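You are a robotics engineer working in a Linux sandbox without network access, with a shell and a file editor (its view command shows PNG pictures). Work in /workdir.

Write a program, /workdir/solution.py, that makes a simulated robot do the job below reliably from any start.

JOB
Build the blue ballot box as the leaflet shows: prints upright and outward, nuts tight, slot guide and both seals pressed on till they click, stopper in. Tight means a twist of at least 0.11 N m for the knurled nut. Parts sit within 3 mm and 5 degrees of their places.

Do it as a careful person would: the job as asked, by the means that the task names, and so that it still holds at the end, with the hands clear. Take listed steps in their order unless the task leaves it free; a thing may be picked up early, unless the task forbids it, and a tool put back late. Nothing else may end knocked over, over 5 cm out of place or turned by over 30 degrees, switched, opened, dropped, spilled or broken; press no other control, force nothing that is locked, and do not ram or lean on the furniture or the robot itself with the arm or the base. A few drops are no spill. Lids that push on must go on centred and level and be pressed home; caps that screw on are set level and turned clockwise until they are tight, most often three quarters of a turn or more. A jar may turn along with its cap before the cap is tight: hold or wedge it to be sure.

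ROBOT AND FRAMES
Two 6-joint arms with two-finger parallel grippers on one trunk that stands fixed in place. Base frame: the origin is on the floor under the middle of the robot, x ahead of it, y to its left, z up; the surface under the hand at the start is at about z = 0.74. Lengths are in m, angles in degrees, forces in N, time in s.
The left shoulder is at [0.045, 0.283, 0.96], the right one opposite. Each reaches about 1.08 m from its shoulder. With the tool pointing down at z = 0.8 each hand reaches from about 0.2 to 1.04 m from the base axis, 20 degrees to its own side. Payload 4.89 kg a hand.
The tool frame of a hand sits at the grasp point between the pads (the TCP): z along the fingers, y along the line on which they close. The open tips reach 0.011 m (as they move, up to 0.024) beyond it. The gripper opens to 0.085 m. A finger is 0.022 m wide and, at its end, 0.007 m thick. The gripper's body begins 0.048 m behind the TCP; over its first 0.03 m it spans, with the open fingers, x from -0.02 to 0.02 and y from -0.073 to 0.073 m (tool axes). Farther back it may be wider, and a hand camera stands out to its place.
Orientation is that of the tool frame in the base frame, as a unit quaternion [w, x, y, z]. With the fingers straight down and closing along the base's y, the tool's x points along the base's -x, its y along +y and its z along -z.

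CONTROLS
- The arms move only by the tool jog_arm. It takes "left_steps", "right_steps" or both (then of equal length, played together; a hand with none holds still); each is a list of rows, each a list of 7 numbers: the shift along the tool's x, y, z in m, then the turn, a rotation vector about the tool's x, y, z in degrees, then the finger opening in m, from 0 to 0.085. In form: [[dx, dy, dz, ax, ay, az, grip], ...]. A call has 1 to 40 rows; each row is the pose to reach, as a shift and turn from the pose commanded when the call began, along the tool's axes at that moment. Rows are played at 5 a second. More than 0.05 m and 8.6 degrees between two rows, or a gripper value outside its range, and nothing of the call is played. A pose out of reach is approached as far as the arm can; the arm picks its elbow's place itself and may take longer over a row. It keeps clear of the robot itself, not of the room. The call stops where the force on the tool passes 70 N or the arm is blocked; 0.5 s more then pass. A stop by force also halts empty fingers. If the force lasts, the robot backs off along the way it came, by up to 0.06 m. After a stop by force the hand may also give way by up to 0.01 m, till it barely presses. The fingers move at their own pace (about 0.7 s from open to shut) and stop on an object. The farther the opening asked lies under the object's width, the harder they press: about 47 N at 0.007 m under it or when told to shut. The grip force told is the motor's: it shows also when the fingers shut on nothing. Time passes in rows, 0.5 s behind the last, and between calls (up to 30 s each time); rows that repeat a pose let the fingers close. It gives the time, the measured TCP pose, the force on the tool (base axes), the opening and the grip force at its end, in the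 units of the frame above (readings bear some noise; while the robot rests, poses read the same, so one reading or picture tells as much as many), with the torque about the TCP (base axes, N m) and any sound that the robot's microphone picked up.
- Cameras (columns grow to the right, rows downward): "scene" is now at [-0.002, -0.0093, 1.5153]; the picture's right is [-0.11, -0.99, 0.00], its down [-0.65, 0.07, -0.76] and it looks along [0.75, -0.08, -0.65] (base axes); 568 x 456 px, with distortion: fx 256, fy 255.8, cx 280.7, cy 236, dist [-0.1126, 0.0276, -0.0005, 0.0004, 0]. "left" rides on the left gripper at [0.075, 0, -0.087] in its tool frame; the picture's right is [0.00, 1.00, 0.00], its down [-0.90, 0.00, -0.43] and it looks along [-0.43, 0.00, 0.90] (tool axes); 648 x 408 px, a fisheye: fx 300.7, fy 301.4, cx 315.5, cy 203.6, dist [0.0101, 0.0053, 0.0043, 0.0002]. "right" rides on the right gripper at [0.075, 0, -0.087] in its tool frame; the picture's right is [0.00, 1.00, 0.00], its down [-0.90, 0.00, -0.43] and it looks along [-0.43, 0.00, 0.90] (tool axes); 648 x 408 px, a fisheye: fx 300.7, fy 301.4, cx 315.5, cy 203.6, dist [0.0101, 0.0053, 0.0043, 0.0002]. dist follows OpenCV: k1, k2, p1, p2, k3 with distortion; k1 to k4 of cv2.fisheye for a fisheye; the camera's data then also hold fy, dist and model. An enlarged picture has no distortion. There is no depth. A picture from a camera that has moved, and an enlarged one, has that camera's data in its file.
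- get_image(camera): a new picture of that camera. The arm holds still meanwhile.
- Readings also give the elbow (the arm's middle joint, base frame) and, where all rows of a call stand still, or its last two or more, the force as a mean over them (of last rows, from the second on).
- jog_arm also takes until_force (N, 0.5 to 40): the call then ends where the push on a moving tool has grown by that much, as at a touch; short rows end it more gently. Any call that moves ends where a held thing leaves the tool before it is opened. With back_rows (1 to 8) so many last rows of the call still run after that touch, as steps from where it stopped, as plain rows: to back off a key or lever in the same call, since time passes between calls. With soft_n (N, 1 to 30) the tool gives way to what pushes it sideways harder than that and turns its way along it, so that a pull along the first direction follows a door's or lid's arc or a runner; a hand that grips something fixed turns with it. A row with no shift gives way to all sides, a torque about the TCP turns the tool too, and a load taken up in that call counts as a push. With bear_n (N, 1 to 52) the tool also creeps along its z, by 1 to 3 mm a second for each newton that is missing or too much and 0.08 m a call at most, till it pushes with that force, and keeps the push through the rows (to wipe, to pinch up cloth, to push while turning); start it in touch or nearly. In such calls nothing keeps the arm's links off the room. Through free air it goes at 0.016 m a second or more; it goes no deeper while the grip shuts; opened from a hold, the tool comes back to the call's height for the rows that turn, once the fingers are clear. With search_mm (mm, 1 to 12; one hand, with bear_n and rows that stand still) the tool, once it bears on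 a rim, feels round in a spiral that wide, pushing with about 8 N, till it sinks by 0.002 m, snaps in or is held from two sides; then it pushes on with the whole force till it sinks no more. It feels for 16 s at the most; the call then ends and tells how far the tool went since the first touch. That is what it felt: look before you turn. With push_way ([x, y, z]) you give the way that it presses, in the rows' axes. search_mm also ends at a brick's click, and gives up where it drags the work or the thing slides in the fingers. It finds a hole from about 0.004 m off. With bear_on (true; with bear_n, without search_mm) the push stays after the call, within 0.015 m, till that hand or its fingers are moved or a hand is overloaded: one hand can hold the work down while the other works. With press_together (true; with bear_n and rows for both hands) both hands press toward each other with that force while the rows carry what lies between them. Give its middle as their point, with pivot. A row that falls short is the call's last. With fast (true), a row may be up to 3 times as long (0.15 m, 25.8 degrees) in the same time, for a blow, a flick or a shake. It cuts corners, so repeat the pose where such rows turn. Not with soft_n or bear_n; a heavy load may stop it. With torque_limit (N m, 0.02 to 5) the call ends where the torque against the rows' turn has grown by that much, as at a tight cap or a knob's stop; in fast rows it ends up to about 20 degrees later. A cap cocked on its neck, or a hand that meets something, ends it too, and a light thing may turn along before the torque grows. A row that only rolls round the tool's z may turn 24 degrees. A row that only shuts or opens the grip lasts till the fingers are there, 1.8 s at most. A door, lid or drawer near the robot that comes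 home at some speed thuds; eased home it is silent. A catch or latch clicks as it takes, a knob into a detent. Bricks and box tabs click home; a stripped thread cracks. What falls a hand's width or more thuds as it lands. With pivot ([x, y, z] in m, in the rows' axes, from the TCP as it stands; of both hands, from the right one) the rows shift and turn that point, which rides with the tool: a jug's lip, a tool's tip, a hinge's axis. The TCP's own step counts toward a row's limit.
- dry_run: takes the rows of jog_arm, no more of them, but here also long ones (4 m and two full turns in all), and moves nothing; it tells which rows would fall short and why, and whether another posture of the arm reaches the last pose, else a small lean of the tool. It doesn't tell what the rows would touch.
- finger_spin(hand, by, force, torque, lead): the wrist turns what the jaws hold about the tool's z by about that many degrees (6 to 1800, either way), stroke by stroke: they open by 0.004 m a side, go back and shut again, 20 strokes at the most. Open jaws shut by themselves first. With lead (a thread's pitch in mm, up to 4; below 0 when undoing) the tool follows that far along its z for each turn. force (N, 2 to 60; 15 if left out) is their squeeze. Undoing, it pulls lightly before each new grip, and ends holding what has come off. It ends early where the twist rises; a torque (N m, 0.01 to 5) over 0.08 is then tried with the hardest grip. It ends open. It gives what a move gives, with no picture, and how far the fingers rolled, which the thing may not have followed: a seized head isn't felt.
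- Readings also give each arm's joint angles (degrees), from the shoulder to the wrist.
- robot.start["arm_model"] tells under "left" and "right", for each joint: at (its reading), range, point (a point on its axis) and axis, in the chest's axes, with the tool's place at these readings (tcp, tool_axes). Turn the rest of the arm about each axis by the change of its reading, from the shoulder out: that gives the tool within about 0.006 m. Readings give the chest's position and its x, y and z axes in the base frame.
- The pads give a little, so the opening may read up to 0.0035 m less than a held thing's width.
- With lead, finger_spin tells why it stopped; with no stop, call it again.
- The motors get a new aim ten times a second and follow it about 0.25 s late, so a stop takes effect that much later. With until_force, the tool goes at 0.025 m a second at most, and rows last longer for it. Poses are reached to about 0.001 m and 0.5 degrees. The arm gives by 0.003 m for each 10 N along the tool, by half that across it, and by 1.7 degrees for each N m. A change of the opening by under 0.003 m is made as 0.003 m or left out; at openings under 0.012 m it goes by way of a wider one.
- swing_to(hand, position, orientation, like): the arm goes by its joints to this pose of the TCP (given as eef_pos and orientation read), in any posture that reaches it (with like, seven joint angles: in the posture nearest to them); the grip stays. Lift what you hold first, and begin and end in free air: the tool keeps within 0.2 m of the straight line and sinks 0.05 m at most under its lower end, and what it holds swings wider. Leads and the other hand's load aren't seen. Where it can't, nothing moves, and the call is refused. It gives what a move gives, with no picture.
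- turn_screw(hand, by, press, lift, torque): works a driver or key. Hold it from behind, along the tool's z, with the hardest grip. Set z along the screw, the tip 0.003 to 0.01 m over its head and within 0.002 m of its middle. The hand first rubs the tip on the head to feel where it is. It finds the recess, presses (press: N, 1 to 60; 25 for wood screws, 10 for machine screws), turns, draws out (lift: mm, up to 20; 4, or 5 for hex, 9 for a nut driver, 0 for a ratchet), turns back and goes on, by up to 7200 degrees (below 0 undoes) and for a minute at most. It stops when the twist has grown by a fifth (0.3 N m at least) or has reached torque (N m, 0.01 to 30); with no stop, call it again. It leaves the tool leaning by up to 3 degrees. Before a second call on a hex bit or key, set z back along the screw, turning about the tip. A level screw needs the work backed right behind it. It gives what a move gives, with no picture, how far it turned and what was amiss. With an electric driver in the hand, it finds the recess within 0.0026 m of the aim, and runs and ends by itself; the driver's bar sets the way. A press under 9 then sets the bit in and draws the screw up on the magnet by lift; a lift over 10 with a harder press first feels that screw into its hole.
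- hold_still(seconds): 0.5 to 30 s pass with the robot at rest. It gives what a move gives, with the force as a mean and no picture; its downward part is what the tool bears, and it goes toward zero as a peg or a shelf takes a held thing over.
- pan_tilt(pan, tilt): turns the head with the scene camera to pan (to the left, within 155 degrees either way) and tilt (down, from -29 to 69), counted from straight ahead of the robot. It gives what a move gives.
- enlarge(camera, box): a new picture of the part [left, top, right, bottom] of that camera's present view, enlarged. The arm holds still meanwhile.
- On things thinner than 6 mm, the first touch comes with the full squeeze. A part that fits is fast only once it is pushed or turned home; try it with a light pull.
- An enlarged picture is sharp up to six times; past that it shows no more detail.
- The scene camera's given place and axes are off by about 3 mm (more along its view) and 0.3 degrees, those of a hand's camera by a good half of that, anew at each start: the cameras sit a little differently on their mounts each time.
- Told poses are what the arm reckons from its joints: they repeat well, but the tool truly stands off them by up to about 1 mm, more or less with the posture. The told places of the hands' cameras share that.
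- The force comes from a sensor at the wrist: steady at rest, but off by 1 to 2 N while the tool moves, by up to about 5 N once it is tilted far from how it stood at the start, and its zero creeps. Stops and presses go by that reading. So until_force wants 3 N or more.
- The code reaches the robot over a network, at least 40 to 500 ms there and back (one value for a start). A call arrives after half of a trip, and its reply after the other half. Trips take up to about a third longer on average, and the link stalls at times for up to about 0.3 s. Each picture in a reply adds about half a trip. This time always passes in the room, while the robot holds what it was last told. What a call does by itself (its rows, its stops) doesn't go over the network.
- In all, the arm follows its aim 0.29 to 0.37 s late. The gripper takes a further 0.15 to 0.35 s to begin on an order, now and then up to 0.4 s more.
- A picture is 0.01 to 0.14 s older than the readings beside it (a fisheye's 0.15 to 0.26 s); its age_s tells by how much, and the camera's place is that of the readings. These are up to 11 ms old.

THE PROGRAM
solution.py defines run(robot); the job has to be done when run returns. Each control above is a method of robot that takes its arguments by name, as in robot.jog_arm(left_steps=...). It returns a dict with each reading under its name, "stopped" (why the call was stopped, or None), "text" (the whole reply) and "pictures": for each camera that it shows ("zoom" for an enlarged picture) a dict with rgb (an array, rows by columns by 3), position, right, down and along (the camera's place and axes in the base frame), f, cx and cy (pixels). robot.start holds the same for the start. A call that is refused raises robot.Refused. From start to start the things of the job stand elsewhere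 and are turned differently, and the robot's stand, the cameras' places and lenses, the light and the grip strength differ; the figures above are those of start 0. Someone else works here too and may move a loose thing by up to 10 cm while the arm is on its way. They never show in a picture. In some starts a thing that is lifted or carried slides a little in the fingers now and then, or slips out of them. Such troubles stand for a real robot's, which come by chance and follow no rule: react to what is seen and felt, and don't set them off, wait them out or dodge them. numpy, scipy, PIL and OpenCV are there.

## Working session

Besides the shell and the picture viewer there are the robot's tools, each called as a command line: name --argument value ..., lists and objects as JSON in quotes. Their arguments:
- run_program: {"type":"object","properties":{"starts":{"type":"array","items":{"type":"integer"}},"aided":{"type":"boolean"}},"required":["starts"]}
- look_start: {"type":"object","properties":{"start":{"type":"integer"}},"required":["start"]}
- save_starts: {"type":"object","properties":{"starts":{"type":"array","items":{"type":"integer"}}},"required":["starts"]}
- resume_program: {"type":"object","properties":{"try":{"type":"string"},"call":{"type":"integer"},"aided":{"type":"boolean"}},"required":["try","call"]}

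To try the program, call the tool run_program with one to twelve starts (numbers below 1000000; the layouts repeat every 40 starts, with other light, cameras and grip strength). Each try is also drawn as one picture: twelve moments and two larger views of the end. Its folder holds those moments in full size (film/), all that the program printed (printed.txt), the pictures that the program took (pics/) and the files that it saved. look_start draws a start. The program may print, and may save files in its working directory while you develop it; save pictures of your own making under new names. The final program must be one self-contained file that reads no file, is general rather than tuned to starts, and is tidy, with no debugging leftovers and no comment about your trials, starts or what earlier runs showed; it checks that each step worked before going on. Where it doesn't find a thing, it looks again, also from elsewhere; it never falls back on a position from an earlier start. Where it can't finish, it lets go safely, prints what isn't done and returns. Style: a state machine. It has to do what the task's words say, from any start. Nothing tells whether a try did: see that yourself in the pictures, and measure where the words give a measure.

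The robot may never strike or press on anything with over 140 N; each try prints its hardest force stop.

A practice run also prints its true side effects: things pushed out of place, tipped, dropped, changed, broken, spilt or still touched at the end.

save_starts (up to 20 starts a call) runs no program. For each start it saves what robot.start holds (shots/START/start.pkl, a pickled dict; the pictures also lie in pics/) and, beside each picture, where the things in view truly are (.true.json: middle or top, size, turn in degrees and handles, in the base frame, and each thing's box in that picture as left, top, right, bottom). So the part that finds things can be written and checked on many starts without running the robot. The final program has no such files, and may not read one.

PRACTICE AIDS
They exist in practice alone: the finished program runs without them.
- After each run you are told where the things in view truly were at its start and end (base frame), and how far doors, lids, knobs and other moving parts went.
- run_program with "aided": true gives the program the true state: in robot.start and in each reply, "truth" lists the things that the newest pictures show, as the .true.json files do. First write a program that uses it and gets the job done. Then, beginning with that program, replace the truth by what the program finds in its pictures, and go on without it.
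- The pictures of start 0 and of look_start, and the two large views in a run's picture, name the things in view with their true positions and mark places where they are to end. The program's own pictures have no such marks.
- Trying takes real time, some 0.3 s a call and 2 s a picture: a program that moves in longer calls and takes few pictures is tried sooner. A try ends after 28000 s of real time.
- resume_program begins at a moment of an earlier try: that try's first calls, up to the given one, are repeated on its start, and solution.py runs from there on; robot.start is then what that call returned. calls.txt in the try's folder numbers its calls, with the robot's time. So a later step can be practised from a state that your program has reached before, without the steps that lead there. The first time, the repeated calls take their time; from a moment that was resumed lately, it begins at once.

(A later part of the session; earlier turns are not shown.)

```bash
cd /workdir; cat dev/p5_arm.py dev/p6_bench.py
```

```text
# ---------------------------------------------------------------- the arms

UPPER_ARM, FOREARM, WRIST_LINK, WRIST_SIDE, HAND_LONG = 0.425, 0.392, 0.1, 0.134, 0.242
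WIDE, BERTH = 0.085, 0.035
WRIST = Shape([block(38, 38, (-290, -190))])


class Trouble(Exception):
    """A step didn't work out; missed is the thing that wasn't where it should be, if any."""

    def __init__(self, text, missed=None):
        super().__init__(text)
        self.missed = missed


class Hopeless(Trouble):
    """A trouble that no further try would mend."""


def rod_box(a, b, radius):
    along = unit(b - a)
    flat = unit(np.cross(UP, along))
    return np.concatenate([(a + b) / 2, [norm(b - a) / 2 + radius, radius, radius], along, flat, np.cross(along, flat)])


class Arm:
    """One arm with its gripper and camera."""

    def __init__(self, robot, name):
        self.robot, self.name = robot, name
        start = robot.start
        self.side = 1 if name == "left" else -1
        self.shoulder = np.add(start["chest position"], start["arm_model"][name]["point"][0])
        self.lens = start["pictures"][name]
        self.load, self.hold = None, None
        self.heard = []
        self.read(start)
        self.aim = self.pose
        self.mount = inv(self.pose) @ camera_of(self.lens)
        self.mount_error, self.trust = np.eye(4), 0.0
        self.grip = WIDE

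    def read(self, reply):
        w, x, y, z = reply[self.name + "_orientation"]
        self.pose = at(*reply[self.name + "_eef_pos"])
        self.pose[:3, :3] = Rotation.from_quat([x, y, z, w]).as_matrix()
        self.gap = reply[self.name + "_finger_gap"]
        self.force = np.array(reply.get(self.name + "_mean force", reply[self.name + "_contact_force"]))
        self.heard += [line for line in reply.get("text", "").splitlines() if line.startswith("heard")]
        if self.load:
            self.load.pose = self.pose @ self.hold
        return reply

    def wrist(self, position, z):
        """The wrist's centre, the way of the link that leads to it, and the arm plane's normal."""
        centre = position - HAND_LONG * z
        x, y = (centre - self.shoulder)[:2]
        heading = np.arctan2(y, x) + self.side * np.arcsin(min(1.0, WRIST_SIDE / np.hypot(x, y)))
        normal = np.array([-np.sin(heading), np.cos(heading), 0.0])
        return centre, unit(np.cross(z, normal)), normal

    def twist(self, T):
        """The angle of the last joint at that pose."""
        link = self.wrist(T[:3, 3], T[:3, 2])[1]
        return np.degrees(np.arctan2(-link @ T[:3, 1], -link @ T[:3, 0]))

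    def tool(self, position, z, twist):
        link = self.wrist(position, z)[1]
        T = at(*position)
        T[:3, :3] = np.stack([-link, np.cross(link, z), z], 1)
        return T @ rz(-twist)

    def slack(self, T):
        """How much farther the arm could stretch at that pose."""
        centre, link, normal = self.wrist(T[:3, 3], T[:3, 2])
        return UPPER_ARM + FOREARM - norm(np.cross(centre - WRIST_LINK * link - self.shoulder, normal))

    def links(self, T):
        """Boxes round the upper arm, the forearm and the wrist at that pose."""
        centre, link, normal = self.wrist(T[:3, 3], T[:3, 2])
        knee = centre - WRIST_LINK * link
        inward = -self.side * WRIST_SIDE * normal
        end = knee - inward
        span = min(norm(end - self.shoulder), UPPER_ARM + FOREARM)
        way = unit(end - self.shoulder)
        along = (UPPER_ARM ** 2 - FOREARM ** 2 + span ** 2) / (2 * span)
        elbow = self.shoulder + along * way + np.sqrt(max(0.0, UPPER_ARM ** 2 - along ** 2)) * np.cross(way, normal)
        return np.array([rod_box(self.shoulder + inward, elbow + inward, 0.055), rod_box(elbow, end, 0.045),
                         rod_box(end, knee, 0.05), rod_box(knee, centre, 0.05)])

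    def body(self, T, gap):
        """Boxes round the arm's end, the hand and what it holds at that pose."""
        load = [self.load.shape.boxes(T @ self.hold)] if self.load else []
        return np.vstack([self.links(T), hand_shape(gap).boxes(T)] + load)

    def strain(self, poses, gap, obstacles):
        """How awkward these poses are for the hand; infinite where it can't take them."""
        slack = min(self.slack(T) for T in poses)
        twist = max(abs(self.twist(T)) for T in poses) if slack > 4 * MM else np.inf
        if twist > 172:
            return np.inf
        hand = [hand_shape(gap).boxes(T) for T in poses]
        fingers = np.vstack([boxes[:4] for boxes in hand])
        rest = np.vstack([boxes[4:] for boxes in hand] + [self.links(T) for T in poses])
        cost = twist / 400 + max(0, 1 - slack / 0.025)
        for boxes, least, ample in ((fingers, MM, 8 * MM), (rest, 5 * MM, 14 * MM)):
            room = clearance(boxes, obstacles)
            if min(room, (boxes[:, 2] - extents(boxes)[:, 2]).min() - TABLE) < least:
                return np.inf
            cost += 2 * max(0, 1 - room / ample)
        return cost

    def space(self, T, berth=BERTH):
        """Boxes that the other arm has to keep out of while this one is at that pose."""
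        wrist = np.vstack([self.links(T), WRIST.boxes(T)])
        wrist[:, 3:6] += berth
        return np.vstack([wrist, self.body(T, self.gap)])

    def within_reach(self, T):
        """The pose, drawn toward the shoulder as far as the reach asks."""
        while self.slack(T) < 3 * MM:
            T = at(*unit((self.shoulder - T[:3, 3]) * [1, 1, 0]) * 4 * MM) @ T
        return T

    def line(self, a, b, step=0.04):
        """Poses from a to b along a straight line, with the last joint turning within its range."""
        ta, tb = self.twist(a), self.twist(b)
        for count in itertools.count(int(max(apart(a, b) / step, angle_between(a, b) / 8)) + 1):
            poses = [self.tool(a[:3, 3] + s * (b - a)[:3, 3], unit(a[:3, 2] + s * (b - a)[:3, 2]), ta + s * (tb - ta))
                     for s in np.arange(1, count + 1) / count]
            if count > 80 or max(map(angle_between, [a] + poses, poses)) < 8:
                return poses

    def play(self, poses, **options):
        """Moves through these poses; gives the last reply."""
        for first in range(0, len(poses), 20):
            batch = poses[first:first + 20]
            steps = [inv(self.aim) @ T for T in batch]
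            rows = [[*map(float, T[:3, 3]), *map(float, rotvec_of(T)), float(self.grip)] for T in steps]
            reply = self.read(self.robot.jog_arm(**{self.name + "_steps": rows}, **options))
            if "hand out of reach" in reply["text"]:
                self.aim = self.pose
                raise Trouble(f"the {self.name} hand can't get there")
            self.aim = self.pose if reply["stopped"] else batch[-1]
            if reply["stopped"]:
                break
        return reply

    def route(self, goal, obstacles):
        """The stops of the lowest free way to the goal: straight, or up, over and down; None if there is none."""
        gap = self.gap if self.load else max(self.gap, self.grip)

        def room(T):
            return clearance(self.body(T, gap), obstacles)

        def free(a, b, margin):
            return all(room(self.within_reach(T)) > margin for T in self.line(a, b, 0.025))

        start = self.aim
        if free(start, goal, 12 * MM):
            return [goal]
        for height in np.arange(min(start[2, 3], goal[2, 3]), 1.2, 0.02):
            a, b = (self.within_reach(at(z=max(0.0, height - T[2, 3])) @ T) for T in (start, goal))
            if (min(room(a), room(b)) > 20 * MM and free(a, b, 20 * MM)
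                    and all(free(T, up, min(room(T), 8 * MM) - 4 * MM) for T, up in ((start, a), (goal, b)))):
                return [a, b, goal]
        return None

    def travel(self, stops):
        path, last = [], self.aim
        for stop in stops:
            if apart(last, stop) > MM or angle_between(last, stop) > 0.5:
                path += [self.within_reach(T) for T in self.line(last, stop)] + [stop]
            last = stop
        self.arrive(path + [last])

    def shift(self, goal, step=0.02):
        """A short straight move in free air."""
        self.arrive(self.line(self.aim, goal, step) + [goal] * 2)

    def arrive(self, path):
        stopped = self.play(path)["stopped"]
        if not stopped and apart(self.pose, self.aim) > 2.5 * MM:
            self.aim = self.pose
            stopped = self.play(self.line(self.aim, path[-1]) + path[-1:])["stopped"]
        self.check_load()
        if stopped or apart(self.pose, path[-1]) > 6 * MM:
            raise Trouble(f"the {self.name} hand was held up on its way")

    def fingers(self, grip):
        self.grip = grip
        self.play([self.aim] * 2)

    def grips(self, width):
        """Whether the fingers have stopped on something of about that width."""
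        return max(0.5 * width, width - 4 * MM) < self.gap < width + 3 * MM

    def clicked(self):
        """Whether a catch was heard to take, and not to let go since."""
        sounds = [word for line in self.heard for word in line.replace(",", " ").split() if word in ("snap", "click", "pop")]
        return bool(sounds) and sounds[-1] != "pop"

    def check_load(self):
        if self.load and not self.grips(self.load.width):
            lost, self.load = self.load, None
            lost.haunts = [haunt for haunt in lost.haunts if norm((haunt[0] - lost.pose)[:2, 3]) < 0.1]
            raise Trouble(f"the {lost.kind} has left the fingers", lost)

    def sink(self, depths, force):
        """Goes straight down by these depths till it meets that force; tells if it did."""
        met = self.play([at(z=-depth) @ self.aim for depth in depths], until_force=force)["stopped"]
        self.check_load()
        return bool(met)

    def roll(self, angle, sinking=0.0, **options):
        """Turns the hand about its own axis; tells if it was stopped."""
        steps = np.linspace(0, 1, int(abs(angle) / 23) + 2)
        return bool(self.play([self.aim @ at(z=sinking * s) @ rz(angle * s) for s in steps], **options)["stopped"])

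    def view(self, points, margin=12):
        """An enlarged picture of the region where these points lie."""
        local = apply(inv(self.pose @ self.mount), points)
        angle = np.arctan2(norm(local[:, :2]), local[:, 2])
        uv = unit(local[:, :2]) * angle[:, None] * self.lens["f"] + [self.lens["cx"], self.lens["cy"]]
        size = np.array(self.lens["rgb"].shape[1::-1])
        low, high = np.clip(uv.min(0) - margin, 0, size), np.clip(uv.max(0) + margin, 0, size)
        half = np.clip((high - low).max() / 2, 54, size.min() / 2)
        middle = np.clip((low + high) / 2, half, size - half)
        box = [int(v) for v in (*(middle - half), *(middle + half))]
        picture = self.robot.enlarge(camera=self.name, box=box)["pictures"]["zoom"]
        view = View(picture, self.pose @ self.mount_error @ inv(self.pose) @ camera_of(picture))
        view.screens = [(hand_shape(self.gap), self.pose)]
        return view

    def sighting(self, point, distance, yaw, tilt):
        """The pose from which the camera has that point just above its fingers."""
        T = pointing(yaw, tilt)
        return at(*(point - apply(T @ self.mount @ rx(9), [0, 0, distance]))) @ T

    def calibrate(self):
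        """Finds how the camera truly sits from where the open fingers show."""
        pads = Shape([], [apply(inv(self.mount), line) for line in pad_outlines(self.gap)])
        camera = self.pose @ self.mount
        view = self.view(apply(camera, pads.points))
        view.screens = []
        seen, share = locate([view], pads, camera, [2 * MM, 2 * MM, 3.5 * MM, 0.15, 0.15, 0.15], tries=8)
        if share > self.trust:
            self.mount_error, self.trust = self.mount @ inv(seen) @ self.pose @ self.mount_error, share


# ---------------------------------------------------------------- the things on the table

COUNTS = {"base": 1, "top": 1, "rack": 1, "post": 4, "guide": 1, "stopper": 1, "stand": 1, "seal": 2, "nut": 4}
SUPPORTS = ("base", "top", "holder", "rack")
WORK_DEPTH, BARE_DEPTH = 0.47, 0.39
ASKEW = 7
NOTHING = np.zeros((0, 15))
BACKDROP = Shape([block((0, 300), (0, 1800), (50, 300))])
CLUTTER = Shape([block(250, (0, 500), (0, 68))])
SIDE_WALL = Shape([block((0, 1500), (-1200, -925), (0, 2000))]).boxes(np.eye(4))


class Thing:
    """A part or a stand; while it is carried, haunts lists the poses and carriers that it could fall back to."""

    def __init__(self, kind, pose, carrier=None):
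        self.kind, self.shape, self.pose, self.carrier = kind, SHAPES[kind], pose, carrier
        self.haunts, self.fitted = [], False
        self.width = 0.0

    def boxes(self):
        return self.shape.boxes(self.pose)

    def spread(self, scale=1.0):
        """How far a fit may take it from where it is thought to be."""
        if self.kind in PANELS and self.carrier:
            return RESTING * [0.5 * scale, 0.5 * scale, 1, 2, 1, 0.5 * scale]
        if lean_of(self.pose) > ASKEW or self.kind in PANELS:
            return spread_of(self.kind, self.pose, 2 * scale, 0.7, 2 * scale, 1.5)
        if self.kind == "stopper" and not self.fitted:
            return RESTING * [scale, scale, 3, 6, 12, scale]
        return RESTING * [scale, scale, 1, 1, 1, 0.01 if self.kind in ROUND else scale]


def joined(things):
    """These things as one shape, in the frame of the first."""
    parts = [thing.shape.moved(inv(things[0].pose) @ thing.pose) for thing in things]
    return Shape([solid for part in parts for solid in part.solids], [line for part in parts for line in part.lines])


class Bench:
    """What is known of the table and the things on it."""

    def __init__(self):
        self.things = []
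        self.edge = MAP_CORNER[0]
        self.behind = self.beside = NOTHING

    def all(self, kind):
        return [thing for thing in self.things if thing.kind == kind]

    def one(self, kind):
        return self.all(kind)[0]

    def loose(self, kind):
        return [thing for thing in self.all(kind) if not thing.fitted]

    def add(self, kind, pose, carrier=None):
        self.things.append(Thing(kind, pose, carrier))
        return self.things[-1]

    def with_riders(self, thing):
        """The thing and all that it carries."""
        return [thing] + [each for rider in self.things if rider.carrier is thing for each in self.with_riders(rider)]

    def move(self, thing, pose):
        """Sets a thing's pose; what it carries and what it is fitted to go along."""
        change = pose @ inv(thing.pose)
        while thing.fitted:
            thing = thing.carrier
        for each in self.with_riders(thing):
            each.pose = change @ each.pose

    def boxes(self, *without):
        fences = [SIDE_WALL, self.behind, self.beside]
        return np.vstack(fences + [thing.boxes() for thing in self.things if thing not in without])

    def fence(self):
        """Marks off what stands behind the work, where the top plate may lie farthest back, and to the left of it."""
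        back = self.edge + WORK_DEPTH
        for top in self.loose("top"):
            x, y, _ = apply(top.pose, TOP.corners).max(0) + 0.04
            self.behind = np.vstack([BACKDROP.boxes(at(back, y, TABLE)), BACKDROP.boxes(at(max(back, x), -0.9, TABLE))])
        for rack in self.all("rack"):
            self.beside = CLUTTER.boxes(at(self.edge + 0.25, rack.pose[1, 3] + 0.17, TABLE))

    def screens(self, *without):
        return [(thing.shape, thing.pose) for thing in self.things if thing not in without]

    def ground(self, spots):
        """The points over these spots on which a falling thing would land, leaving out those off the table."""
        spots = spots[(spots[:, 0] > self.edge - 0.01) & (spots[:, 0] < self.edge + BARE_DEPTH)]
        points = np.column_stack([spots, np.full(len(spots), TABLE)])
        for thing in self.things:
            if thing.kind in SUPPORTS:
                slab = thing.boxes()[0]
                over = (np.abs((points - slab[:3]) @ slab[6:12].reshape(2, 3).T) < slab[3:5]).all(1)
                points[over, 2] = np.maximum(points[over, 2], slab[2] + slab[5])
        return points

    def find_fallen(self, kind, views, hints=(), mirages=()):
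        """The pose of a thing that isn't known yet and the evidence for it; mirages are poses that have proved wrong."""
        slabs, bodies, tint = [], [(SHAPES[kind], pose) for pose in mirages], TINT_OF.get(kind)
        for thing in self.things:
            solids = thing.shape.solids
            if thing.kind in SUPPORTS and not tint:
                slabs.append((Shape(solids[:1], thing.shape.lines), thing.pose))
            if not tint or TINT_OF.get(thing.kind) == tint:
                bodies.append((Shape(solids[thing.kind in SUPPORTS:]), thing.pose))
        masks = [view.unexplained(slabs, bodies, 0.0 if tint else self.edge) for view in views]
        if tint:
            masks = [mask & (cv2.blur(np.float32(tinted(view, tint)[0]), (9, 9)) > 0.1) for view, mask in zip(views, masks)]
        return fallen(kind, [view.only(mask) for view, mask in zip(views, masks)], self.ground, hints)

    def root(self, thing):
        return self.root(thing.carrier) if thing.carrier else thing

    def find_moved(self, root, view):
        """Looks for a carrier with all that it carries within 12 cm of its place; tells if it is elsewhere."""
        family = self.with_riders(root)
        shape, spread, screens = joined(family), RESTING * [5, 5, 1, 1, 1, 8], self.screens(*family)
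        shifts = [(x, y) for x in range(-120, 121, 40) for y in range(-120, 121, 40) if np.hypot(x, y) < 130]
        pose, share = max((locate([view], shape, site(x, y) @ root.pose, spread, screens, 1) for x, y in shifts),
                          key=lambda fit: fit[1])
        moved = share > 0.45 and (apart(pose, root.pose) > 4 * MM or angle_between(pose, root.pose) > 3)
        if moved:
            self.move(root, pose)
        return moved

    def missing(self):
        return [kind for kind, count in COUNTS.items() if len(self.all(kind)) < count]

    def survey(self, views):
        """Finds in these views what isn't known yet."""
        for kind in self.missing():
            for pose, share in find(kind, views, self.screens(), self.edge):
                taken = kind != "stand" and any(apart(pose, thing.pose) < 0.018 for thing in self.things)
                sure = share > (0.42 if kind in ("nut", "rack") else 0.52) and pose[0, 3] < self.edge + WORK_DEPTH
                if sure and not taken and kind in self.missing():
                    self.add(kind, levelled(pose, TABLE) if kind in ("base", "top", "rack") else pose)
        for stopper in self.loose("stopper"):
            seated = any(apart(stand.pose, stopper.pose) < 0.012 for stand in self.all("stand"))
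            if lean_of(stopper.pose) < 2:
                stopper.pose = levelled(stopper.pose, TABLE + 7 * MM * seated)
        if self.all("rack") and not self.all("window"):
            for slot, kind in zip(RACK_SLOTS, RACK_PANELS):
                pose = self.one("rack").pose @ slot
                self.add(kind, pose @ rz(180 * (pose[1, 0] > 0)), self.one("rack"))
        if len(self.loose("post")) == 4 and not self.all("holder"):
            feet = np.array([post.pose[:3, 3] for post in self.all("post")])
            way = np.linalg.svd(feet - feet.mean(0))[2][0]
            guess = at(*feet.mean(0)[:2], TABLE) @ rz(np.degrees(np.arctan2(way[1], way[0])))
            holder = self.add("holder", best_fit(views, HOLDER, [(guess, RESTING * [2, 2, 1, 1, 1, 1])], self.screens())[0])
            for post in self.all("post"):
                post.carrier = holder
        self.fence()


# ---------------------------------------------------------------- grips and seats

Grip = collections.namedtuple("Grip", "pose width cost")
STAND_OFF = 0.07
SPARE = 14 * MM
HANDOVER_INSET = 55
EITHER_WAY = (0, 10, -10, 20, -20, 30, -30, 40)


def pinches(width, low, high, sites, tilts=(0, 10, 20, 30, 40), cost=0.0):
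    """Grips across y at these sites of a part, with the pads covering the heights low to high (mm); the first tilt is best."""
    grips = []
    for tilt in tilts:
        slope, aside = np.radians(abs(tilt)), 0.15 * tilt
        inset = ((high - low) / 2 - (10 - abs(aside)) * np.sin(slope)) / np.cos(slope)
        tool = site(z=(high + low) / 2) @ pointing(0, tilt) @ site(-aside, 0, inset) @ at(z=-finger_tip(width * MM))
        grips += [Grip(T @ tool, width * MM, cost + abs(tilt - tilts[0]) / 30) for T in sites]
    return grips


def all_round(step, T=np.eye(4)):
    return [T @ rz(turn) for turn in range(0, 360, step)]


RIM_SITES = [T for turn, y in ((0, 78.7), (90, 103.7), (180, 78.7), (270, 103.7)) for x in (-30, 0, 30)
             for T in all_round(180, rz(turn) @ site(x, y))]
GRIPS = {
    "base": pinches(3.9, FLOOR + 1.25, RIM, RIM_SITES, (0, -5, 5, -10, 10)),
    "rack": pinches(20, 12, 29, [T for x in (-40, 40) for T in all_round(180, site(x, -58, 0, 90))], (0, 15, 30)),
    "post": pinches(22, 84, 110, all_round(90)),
    "window": pinches(3, 88, 109, [site(14 - 58)], (40, 50)),
    "printed": pinches(3, 88, 109, [site(14 - 83)], (40, 50, 30, 20)),
    "top": [grip for roll in (0, 12, -12, 24, -24)
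            for grip in pinches(9, -15, 15, all_round(180, site(0, 14, 35) @ rx(roll)), (0, 10, 20, 30), abs(roll) / 20)],
    "nut": pinches(19.5, 3.5, 14, all_round(15), EITHER_WAY),
    "seal": pinches(16, 3.5, 15, all_round(15), EITHER_WAY),
    "guide": pinches(28, 9, 19, all_round(180), EITHER_WAY),
    "stopper": pinches(11.6, 14.5, 28, all_round(180), EITHER_WAY),
}
LIFTS = {"base": 0, "rack": 0, "post": 0.045, "window": 0.035, "printed": 0.035, "top": 0.03, "nut": 0.025,
         "seal": 0.025, "guide": 0.025, "stopper": 0.03}


CROSSWISE = {"post": [(axis, 22, (0, 0, z)) for axis in (0, 1) for z in (20, 55, 90)],
             "nut": [(1, 19.5, (0, 0, 9)), (2, 14, (0, 0, 7))], "seal": [(1, 16, (0, 0, 8)), (2, 17.1, (0, 0, 8.5))],
             "guide": [(axis, width, (x, 0, z)) for axis, width, z in ((1, 28, 13), (2, 19, 9.5)) for x in (-35, 0, 35)],
             "stopper": [(0, 33.6, (0, 0, 21)), (0, 33.6, (0, 0, 24.5)), (1, 11.6, (0, 0, 21))]}
HALFWAY = {"post": [ry(90), ry(-90), rx(90), rx(-90)], "stopper": [rx(102), rx(-102)]}


def turning_grips(thing, attitude, spin):
    """Grips that stay level and off the ground both as the thing lies and in that attitude; spin turns a round one."""
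    ups = np.array([(thing.pose @ rz(spin))[2, :3], attitude[2, :3]])
    grounds = (thing.shape.points @ ups.T).min(0) + [1.4 * MM, 1.4 * MM if lean_of(attitude) < 1 else -2.6 * MM]
    if thing.kind == "stopper":
        ups, grounds = np.vstack([ups, UP]), np.append(grounds, 14.2 * MM)
    grips = []
    for (axis, width, spot), way in itertools.product(CROSSWISE[thing.kind], (1, -1)):
        across = way * np.eye(3)[axis]
        if np.abs(ups @ across).max() > 0.45:
            continue
        flat, frame = unit(np.cross(ups[0], across)), site(*spot)
        frame[:3, :3] = np.stack([flat, across, np.cross(flat, across)], 1)
        for lean, aside in itertools.product(range(-60, 61, 15), (0, -3, 3, -6, 6)):
            T = frame @ ry(lean) @ site(aside)
            steep = -ups @ T[:3, 2]
            tips = apply(T, rectangle(11, width / 2 + 13.5, 0))
            inset = min(7 * MM, ((tips @ ups.T - grounds) / np.maximum(steep, 0.01)).min())
            if steep.min() > 0.3 and inset > -2.5 * MM:
                cost = 1.5 - inset / (5 * MM) + abs(aside) / 10 + 3 * ((1 - steep) ** 2).sum()
                grips.append(Grip(rz(spin) @ T @ at(z=inset - finger_tip(width * MM)), width * MM, cost))
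    return grips


def taking_over(kind):
    """The right hand's grip on a panel, near enough to one end for its camera to see that edge."""
    return pinches(3, 88, 109, [site(SHAPES[kind].high[0] / MM - HANDOVER_INSET, turn=180)], (0,))[0]


def approach(T):
    """The poses that a hand passes when it comes to T along its fingers."""
    return [T @ at(z=-d) for d in (0, 0.02, 0.045, STAND_OFF)]


def lifting(kind, T):
    """The poses that a hand passes when it grips such a part at T and lifts it."""
    return approach(T) + [at(z=LIFTS[kind]) @ T]


class Seat:
    """Where a part belongs on its host, and how far above that it enters and first comes to rest (mm)."""

    def __init__(self, kind, host, pose, symmetry, entry, rest=0.0, corner=None):
        self.kind, self.host, self.pose, self.symmetry, self.corner = kind, host, pose, symmetry, corner
        self.entry, self.rest = entry * MM, rest * MM
        self.hover = self.entry + (12 if corner is None else 22) * MM
        self.push = 16 if kind == "stopper" else 4
        self.part = None
        self.done = False

    def poses(self, bench):
        return all_round(self.symmetry, bench.one(self.host).pose @ self.pose)

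    def way(self, pose):
        """The part's poses from over the seat down into it."""
        return [at(z=self.hover) @ pose, at(z=self.rest) @ pose]

    def holds(self, bench, thing):
        """Whether the thing is taken to rest in this seat."""
        return any(norm((thing.pose - T)[:2, 3]) < 3 * MM and -1.5 * MM < (thing.pose - T)[2, 3] < self.rest + 1.8 * MM
                   and (lean_of(thing.pose) if self.kind in ROUND else angle_between(thing.pose, T)) < ASKEW
                   for T in self.poses(bench))


def box_seats():
    deck = FLOOR + POST_HIGH
    over = deck + PLATE
    rods = [(k, *CORNERS[k], ROD_TIPS[k]) for k in (0, 2, 1, 3)]
    seats = [Seat("post", "base", site(x, y, FLOOR), 90, tip - FLOOR) for k, x, y, tip in rods]
    seats += [Seat("window", "base", rz(turn) @ site(0, -90, FLOOR), 180, POST_HIGH) for turn in (90, 270)]
    seats += [Seat("printed", "base", rz(turn) @ site(0, -65, FLOOR), 360, POST_HIGH) for turn in (0, 180)]
    seats += [Seat("top", "base", site(z=deck), 180, max(ROD_TIPS) - deck)]
    seats += [Seat("nut", "base", site(x, y, over), 45, tip - over, 5, k) for k, x, y, tip in rods]
    seats += [Seat("seal", "base", site(x, y, tip - 9.2), 45, 9.2, 1.1, k) for k, x, y, tip in rods[:2]]
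    seats += [Seat("guide", "top", site(0, SLOT_Y, PLATE - 7), 180, 7, 1.2)]
    return seats + [Seat("stopper", "guide", site(z=9), 180, 10, 2)]
```

```bash
cd /workdir; cat dev/p7_plan.py dev/p9_job.py
```

```text
# ---------------------------------------------------------------- planning

def way_strain(arm, way, tool, width, obstacles):
    """How awkward it is to carry a part along that way and let go at its end; tool is the hand's pose on it."""
    poses = [pose @ tool for pose in way]
    return arm.strain(poses[:-1] + approach(poses[-1]), width + 8 * MM, obstacles) if way else 0.0


def best_grip(arm, thing, grips, ways, here, there):
    """The easiest grip that takes the thing from among the boxes here along one of the ways among those there."""
    best, choice, easiest_way = np.inf, None, 0.0
    for grip in sorted(grips, key=lambda grip: grip.cost):
        if grip.cost + easiest_way >= best:
            break
        T = thing.pose @ grip.pose
        taking = grip.cost + arm.strain(lifting(thing.kind, T), grip.width + SPARE, here)
        if taking + easiest_way < best:
            costs = [way_strain(arm, way, grip.pose, grip.width, there) for way in ways]
            if taking + min(costs) < best:
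                best, choice, easiest_way = taking + min(costs), (grip, ways[np.argmin(costs)]), 0.8 * min(costs)
    return choice


def can_take(arm, thing, obstacles, grips=None):
    return any(arm.strain(lifting(thing.kind, thing.pose @ grip.pose), grip.width + SPARE, obstacles) < np.inf
               for grip in grips or GRIPS[thing.kind])


def sliding(start, goal, step=0.01):
    """Poses along the table from start to goal."""
    shift, turn = (goal - start)[:3, 3], wrap(yaw_of(goal) - yaw_of(start))
    count = int(max(norm(shift) / step, abs(turn) * 0.002 / step)) + 1
    return [at(*shift * s) @ start @ rz(turn * s) for s in np.arange(1, count + 1) / count]


def swept(shape, start, goal):
    return np.vstack([shape.boxes(T) for T in sliding(start, goal, 0.015)])


def slides(pose, distance, turn, step):
    """Poses round this one within that distance and turn, each with its cost, the nearest first."""
    line = step * np.arange(-int(distance / step), int(distance / step) + 1)
    moves = [(np.hypot(x, y) + 0.002 * abs(a), x, y, a) for x in line for y in line for a in range(-turn, turn + 1, 5)
             if np.hypot(x, y) <= distance]
    return ((cost, at(x, y) @ pose @ rz(a)) for cost, x, y, a in sorted(moves))


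def can_slide(bench, thing, goal, fixtures, berth=8 * MM):
    """Whether the thing stays on the table and keeps off the fixtures on its way to the goal."""
    margin = min(berth, clearance(thing.boxes(), fixtures) - MM)
    return (apply(goal, thing.shape.corners)[:, 0].min() > bench.edge + 0.01
            and clearance(swept(thing.shape, thing.pose, goal), fixtures) > margin)


def sliding_grip(bench, arm, thing, goal, cleared=()):
    """The grip by which to slide a thing to the goal, on its leading side if the hand can; None if there is none."""
    heading = unit(apply(inv(thing.pose), goal[:3, 3])[:2])
    grips = [grip._replace(cost=grip.cost + 1 - unit(grip.pose[:2, 3]) @ heading) for grip in GRIPS[thing.kind]]
    here, there = bench.boxes(*cleared), bench.boxes(*cleared, *bench.with_riders(thing))
    choice = best_grip(arm, thing, grips, [sliding(thing.pose, goal, 0.015)], here, there)
    return choice and choice[0]


def can_build(arm, seats, pose, margin):
    """Whether the arm, pointing down, can work at every rod and side of a base that stands there."""
    if any(arm.slack(pose @ site(x, y, 200) @ DOWN) < margin for x, y in CORNERS):
        return False
    for seat in seats:
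        if seat.kind in PANELS:
            tools = [seat.way(T)[0] @ taking_over(seat.kind).pose for T in all_round(seat.symmetry, pose @ seat.pose)]
            if not any(arm.slack(T) > margin and abs(arm.twist(T)) < 172 - 600 * margin for T in tools):
                return False
    return True


def small_parts(bench):
    return [thing for kind in ("nut", "seal", "guide", "stopper") for thing in bench.loose(kind)]


def base_place(bench, arm, seats):
    """Where to build: where the base stands, or else the place in reach that is easiest to slide it to."""
    base = bench.one("base")
    hemmed_in = [thing for thing in small_parts(bench) if not can_take(arm, thing, bench.boxes(thing))]
    lasting = bench.boxes(base, bench.one("top"), *bench.all("post"), *small_parts(bench))

    def leaves_room(pose):
        return all(can_take(arm, thing, np.vstack([lasting, FINISHED.boxes(pose)])) for thing in hemmed_in
                   if clearance(BASE.boxes(pose), thing.boxes()) < 0.05)

    if can_build(arm, seats, base.pose, 8 * MM) and leaves_room(base.pose):
        return base.pose
    small = [thing for thing in small_parts(bench) if thing not in hemmed_in]
    fixtures = bench.boxes(base, *small)
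    for slack, berth in ((14 * MM, 8 * MM), (10 * MM, 2 * MM)):
        best, choice = np.inf, None
        for cost, pose in slides(base.pose, 0.24, 45, 0.012):
            if cost >= best:
                break
            if can_build(arm, seats, pose, slack) and can_slide(bench, base, pose, fixtures, berth) and leaves_room(pose):
                path = swept(BASE, base.pose, pose)
                cost += 0.03 * sum(clearance(path, thing.boxes()) < 8 * MM for thing in small)
                if cost < best and sliding_grip(bench, arm, base, pose, small):
                    best, choice = cost, pose
        if choice is not None:
            return choice
    raise Trouble("there is no room for the base within reach")


def rack_place(bench, arm):
    """Where the rack has to stand for its panels to be in reach, with as small a move as will do."""
    rack = bench.one("rack")
    family = bench.with_riders(rack)
    fixtures = bench.boxes(*family, *small_parts(bench))

    def in_reach(pose, panel, margin):
        ways = (lifting(panel.kind, pose @ inv(rack.pose) @ panel.pose @ grip.pose) for grip in GRIPS[panel.kind])
        return any(min(map(arm.slack, way)) > margin and arm.strain(way, SPARE, fixtures) < np.inf for way in ways)

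    if all(in_reach(rack.pose, panel, 7 * MM) for panel in family[1:]):
        return rack.pose
    for margin in (16 * MM, 9 * MM):
        for _, pose in slides(rack.pose, 0.035, 20, 0.007):
            if all(in_reach(pose, panel, margin) for panel in family[:0:-1]) and can_slide(bench, rack, pose, fixtures):
                return pose
    raise Trouble("the panels are out of reach")


def in_the_way(bench, arm, goal):
    """A small part that lies where the base has to go, or that the finished box would shut in."""
    base = bench.one("base")
    path, box = swept(BASE, base.pose, goal), FINISHED.boxes(goal)
    for thing in small_parts(bench):
        blocks = goal is not base.pose and clearance(path, thing.boxes()) < 8 * MM
        shut_in = not can_take(arm, thing, np.vstack([bench.boxes(thing, base), box]))
        if (blocks or shut_in) and can_take(arm, thing, bench.boxes(thing)):
            return thing
    return None


def free_spots(bench, arm, thing, avoid, count=10):
    """Free spots on the table from which the arm can take the thing whichever way it is turned, the nearest first."""
    half = max(thing.shape.high - thing.shape.low) / 2
    footprint = Shape([block(0.8 * half / MM, 0.8 * half / MM, (0, 20))])
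    others = np.vstack([bench.boxes(thing), avoid])

    def is_free(T):
        return (arm.slack(at(z=0.1) @ T @ DOWN) > 0.03 and clearance(footprint.boxes(T), others) > 0.025
                and all(can_take(arm, Thing(thing.kind, T @ rz(turn)), others) for turn in (0, 45, 90, 135)))

    grid = [at(bench.edge + x, y, TABLE) for x in np.arange(0.05 + half / 2, 0.4, 0.04) for y in np.arange(-0.72, 0.3, 0.04)]
    return list(itertools.islice(filter(is_free, sorted(grid, key=lambda T: apart(T, thing.pose))), count))


def placings(thing, spots, attitude):
    """The ways to set the thing down on these spots in that attitude."""
    poses = [T @ resting(thing.shape, attitude) for spot in spots for T in all_round(45, spot @ rz(yaw_of(thing.pose)))]
    return [[at(z=0.025) @ T, at(z=4 * MM * (lean_of(T) > 1)) @ T] for T in poses]


def righting(arm, thing, spots, obstacles):
    """The grip and the way by which the thing gets upright onto a free spot, or to where it can be set upright from."""
    spins = range(0, 180, 15) if thing.kind in ROUND and abs(thing.pose[2, 2]) > 0.8 else [0]
    grips = GRIPS[thing.kind] + [grip for spin in spins for grip in turning_grips(thing, ry(0), spin)]
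    choice = best_grip(arm, thing, grips, placings(thing, spots, ry(0)), obstacles, obstacles)
    for attitude in HALFWAY.get(thing.kind, [ry(90), ry(-90)]):
        if not choice and lean_of(thing.pose) > 20:
            onward = sorted(turning_grips(Thing(thing.kind, attitude), ry(0), 0), key=lambda grip: grip.cost)[:8]
            ways = [way for way in placings(thing, spots, attitude) if can_take(arm, Thing(thing.kind, way[-1]), obstacles, onward)]
            for spin in spins if ways else ():
                spun = [[T @ rz(-spin) for T in way] for way in ways]
                choice = choice or best_grip(arm, thing, turning_grips(thing, attitude, spin), spun, obstacles, obstacles)
    return choice


# ---------------------------------------------------------------- the job

State = enum.Enum("State", "SURVEY MAKE_ROOM POSTS PANELS RACK TOP NUTS SEALS GUIDE STOPPER CHECK RECOVER GIVE_UP END")
FITTING = {State.POSTS: (["post"], State.PANELS), State.PANELS: (PANELS, State.TOP), State.TOP: (["top"], State.NUTS),
           State.NUTS: (["nut"], State.SEALS), State.SEALS: (["seal"], State.GUIDE),
           State.GUIDE: (["guide"], State.STOPPER), State.STOPPER: (["stopper"], State.CHECK)}
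PATIENCE, MOST_STEPS = 8, 150


class Job:
    """The state machine: each state does one piece of work and gives the next state."""

    def __init__(self, robot):
        self.robot = robot
        self.builder = Builder(robot)
        self.bench = self.builder.bench
        self.seats = box_seats()
        self.state = self.interrupted = State.SURVEY
        self.trouble, self.setbacks = None, 0

    def run(self):
        for count in itertools.count():
            if self.state is State.END:
                break
            self.state = self.step() if count < MOST_STEPS else self.give_up()

    def step(self):
        handlers = {State.SURVEY: self.survey, State.MAKE_ROOM: self.make_room, State.RACK: self.draw_rack,
                    State.CHECK: self.check, State.RECOVER: self.recover, State.GIVE_UP: self.give_up}
        try:
            return handlers.get(self.state, self.fit_next)()
        except (Trouble, self.robot.Refused) as trouble:
            print(f"{self.state.name}: {trouble}")
            if self.state is not State.RECOVER:
                self.interrupted = self.state
            self.trouble, self.setbacks = trouble, self.setbacks + 1
            return State.GIVE_UP if self.setbacks >= PATIENCE or isinstance(trouble, Hopeless) else State.RECOVER

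    def survey(self):
        views = self.builder.scan(SPOTS)
        self.bench.edge = table_edge(views)
        self.bench.survey(views)
        for kind in ("base", "top", "rack"):
            self.builder.search(kind)
        for thing in small_parts(self.bench):
            if lean_of(thing.pose) > ASKEW:
                self.builder.look_again(thing)
        return State.MAKE_ROOM

    def make_room(self):
        """Clears small parts away and slides the base to where the right hand reaches all of it."""
        arm, base = self.builder.right, self.bench.one("base")
        goal = base_place(self.bench, arm, self.seats)
        avoid = np.vstack([swept(BASE, base.pose, goal), FINISHED.boxes(goal)])
        if arm.load:
            self.builder.put_away(arm, avoid)
        elif thing := in_the_way(self.bench, arm, goal):
            self.builder.put_aside(thing, avoid)
        elif goal is not base.pose:
            self.builder.slide(arm, base, goal)
        else:
            self.setbacks = 0
            return State.POSTS
        return State.MAKE_ROOM

    def draw_rack(self):
        """Draws the rack a little nearer, by an empty slot, where its other panels are out of reach."""
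        rack = self.bench.one("rack")
        goal = rack_place(self.bench, self.builder.left)
        if goal is not rack.pose:
            self.builder.slide(self.builder.left, rack, goal)
        return State.PANELS

    def fit_next(self):
        kinds, following = FITTING[self.state]
        seat = next((seat for seat in self.seats if seat.kind in kinds and not seat.done), None)
        if not seat:
            return following
        if not seat.part:
            self.builder.right.heard.clear()
            self.builder.fit(seat)
        if seat.kind == "nut":
            self.builder.screw_down(seat)
        elif seat.kind in ("seal", "guide", "stopper"):
            self.builder.press_home(seat)
        seat.done, self.setbacks = True, 0
        return State.RACK if self.state is State.PANELS else self.state

    def check(self):
        """Takes a last look at the finished box, and takes the hands away."""
        arm = self.builder.right
        self.builder.look_over(self.bench.one("top"))
        for seat in self.seats:
            if seat.kind in ("seal", "stopper"):
                self.builder.confirm(arm, seat.part)
        self.builder.park(arm)
        self.builder.park(self.builder.left)
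        print("The ballot box is built.")
        return State.END

    def recover(self):
        """Draws the hands back, and finds again what was missed."""
        missed = getattr(self.trouble, "missed", None)
        right, left = self.builder.right, self.builder.left
        for arm in sorted((left, right), key=lambda arm: bool(arm.load)):
            self.builder.draw_back(arm)
            if arm is left and not left.load:
                self.builder.park(left)
        if right.load and right.load.kind not in PANELS and (right.load is missed or right.load.kind == "top"):
            self.builder.put_away(right, FINISHED.boxes(self.bench.one("base").pose), blind=right.load is missed)
        if missed in self.bench.things and missed not in (right.load, left.load):
            self.builder.find_again(missed)
        for seat in self.seats:
            if seat.part and seat.part not in self.bench.things:
                seat.part, seat.done = None, False
        return State.POSTS if self.interrupted is State.CHECK else self.interrupted

    def give_up(self):
        """Sets down what the hands hold, takes them away and tells what is left to do."""
        for arm in (self.builder.right, self.builder.left):
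            for action in (self.builder.draw_back, self.builder.put_away, self.builder.park):
                try:
                    action(arm)
                except (Trouble, self.robot.Refused) as trouble:
                    print(trouble)
        left = collections.Counter(seat.kind for seat in self.seats if not seat.done)
        print("Not done:", ", ".join(f"{count} x {kind}" for kind, count in left.items()) or "the last check")
        return State.END


def run(robot):
    Job(robot).run()
```

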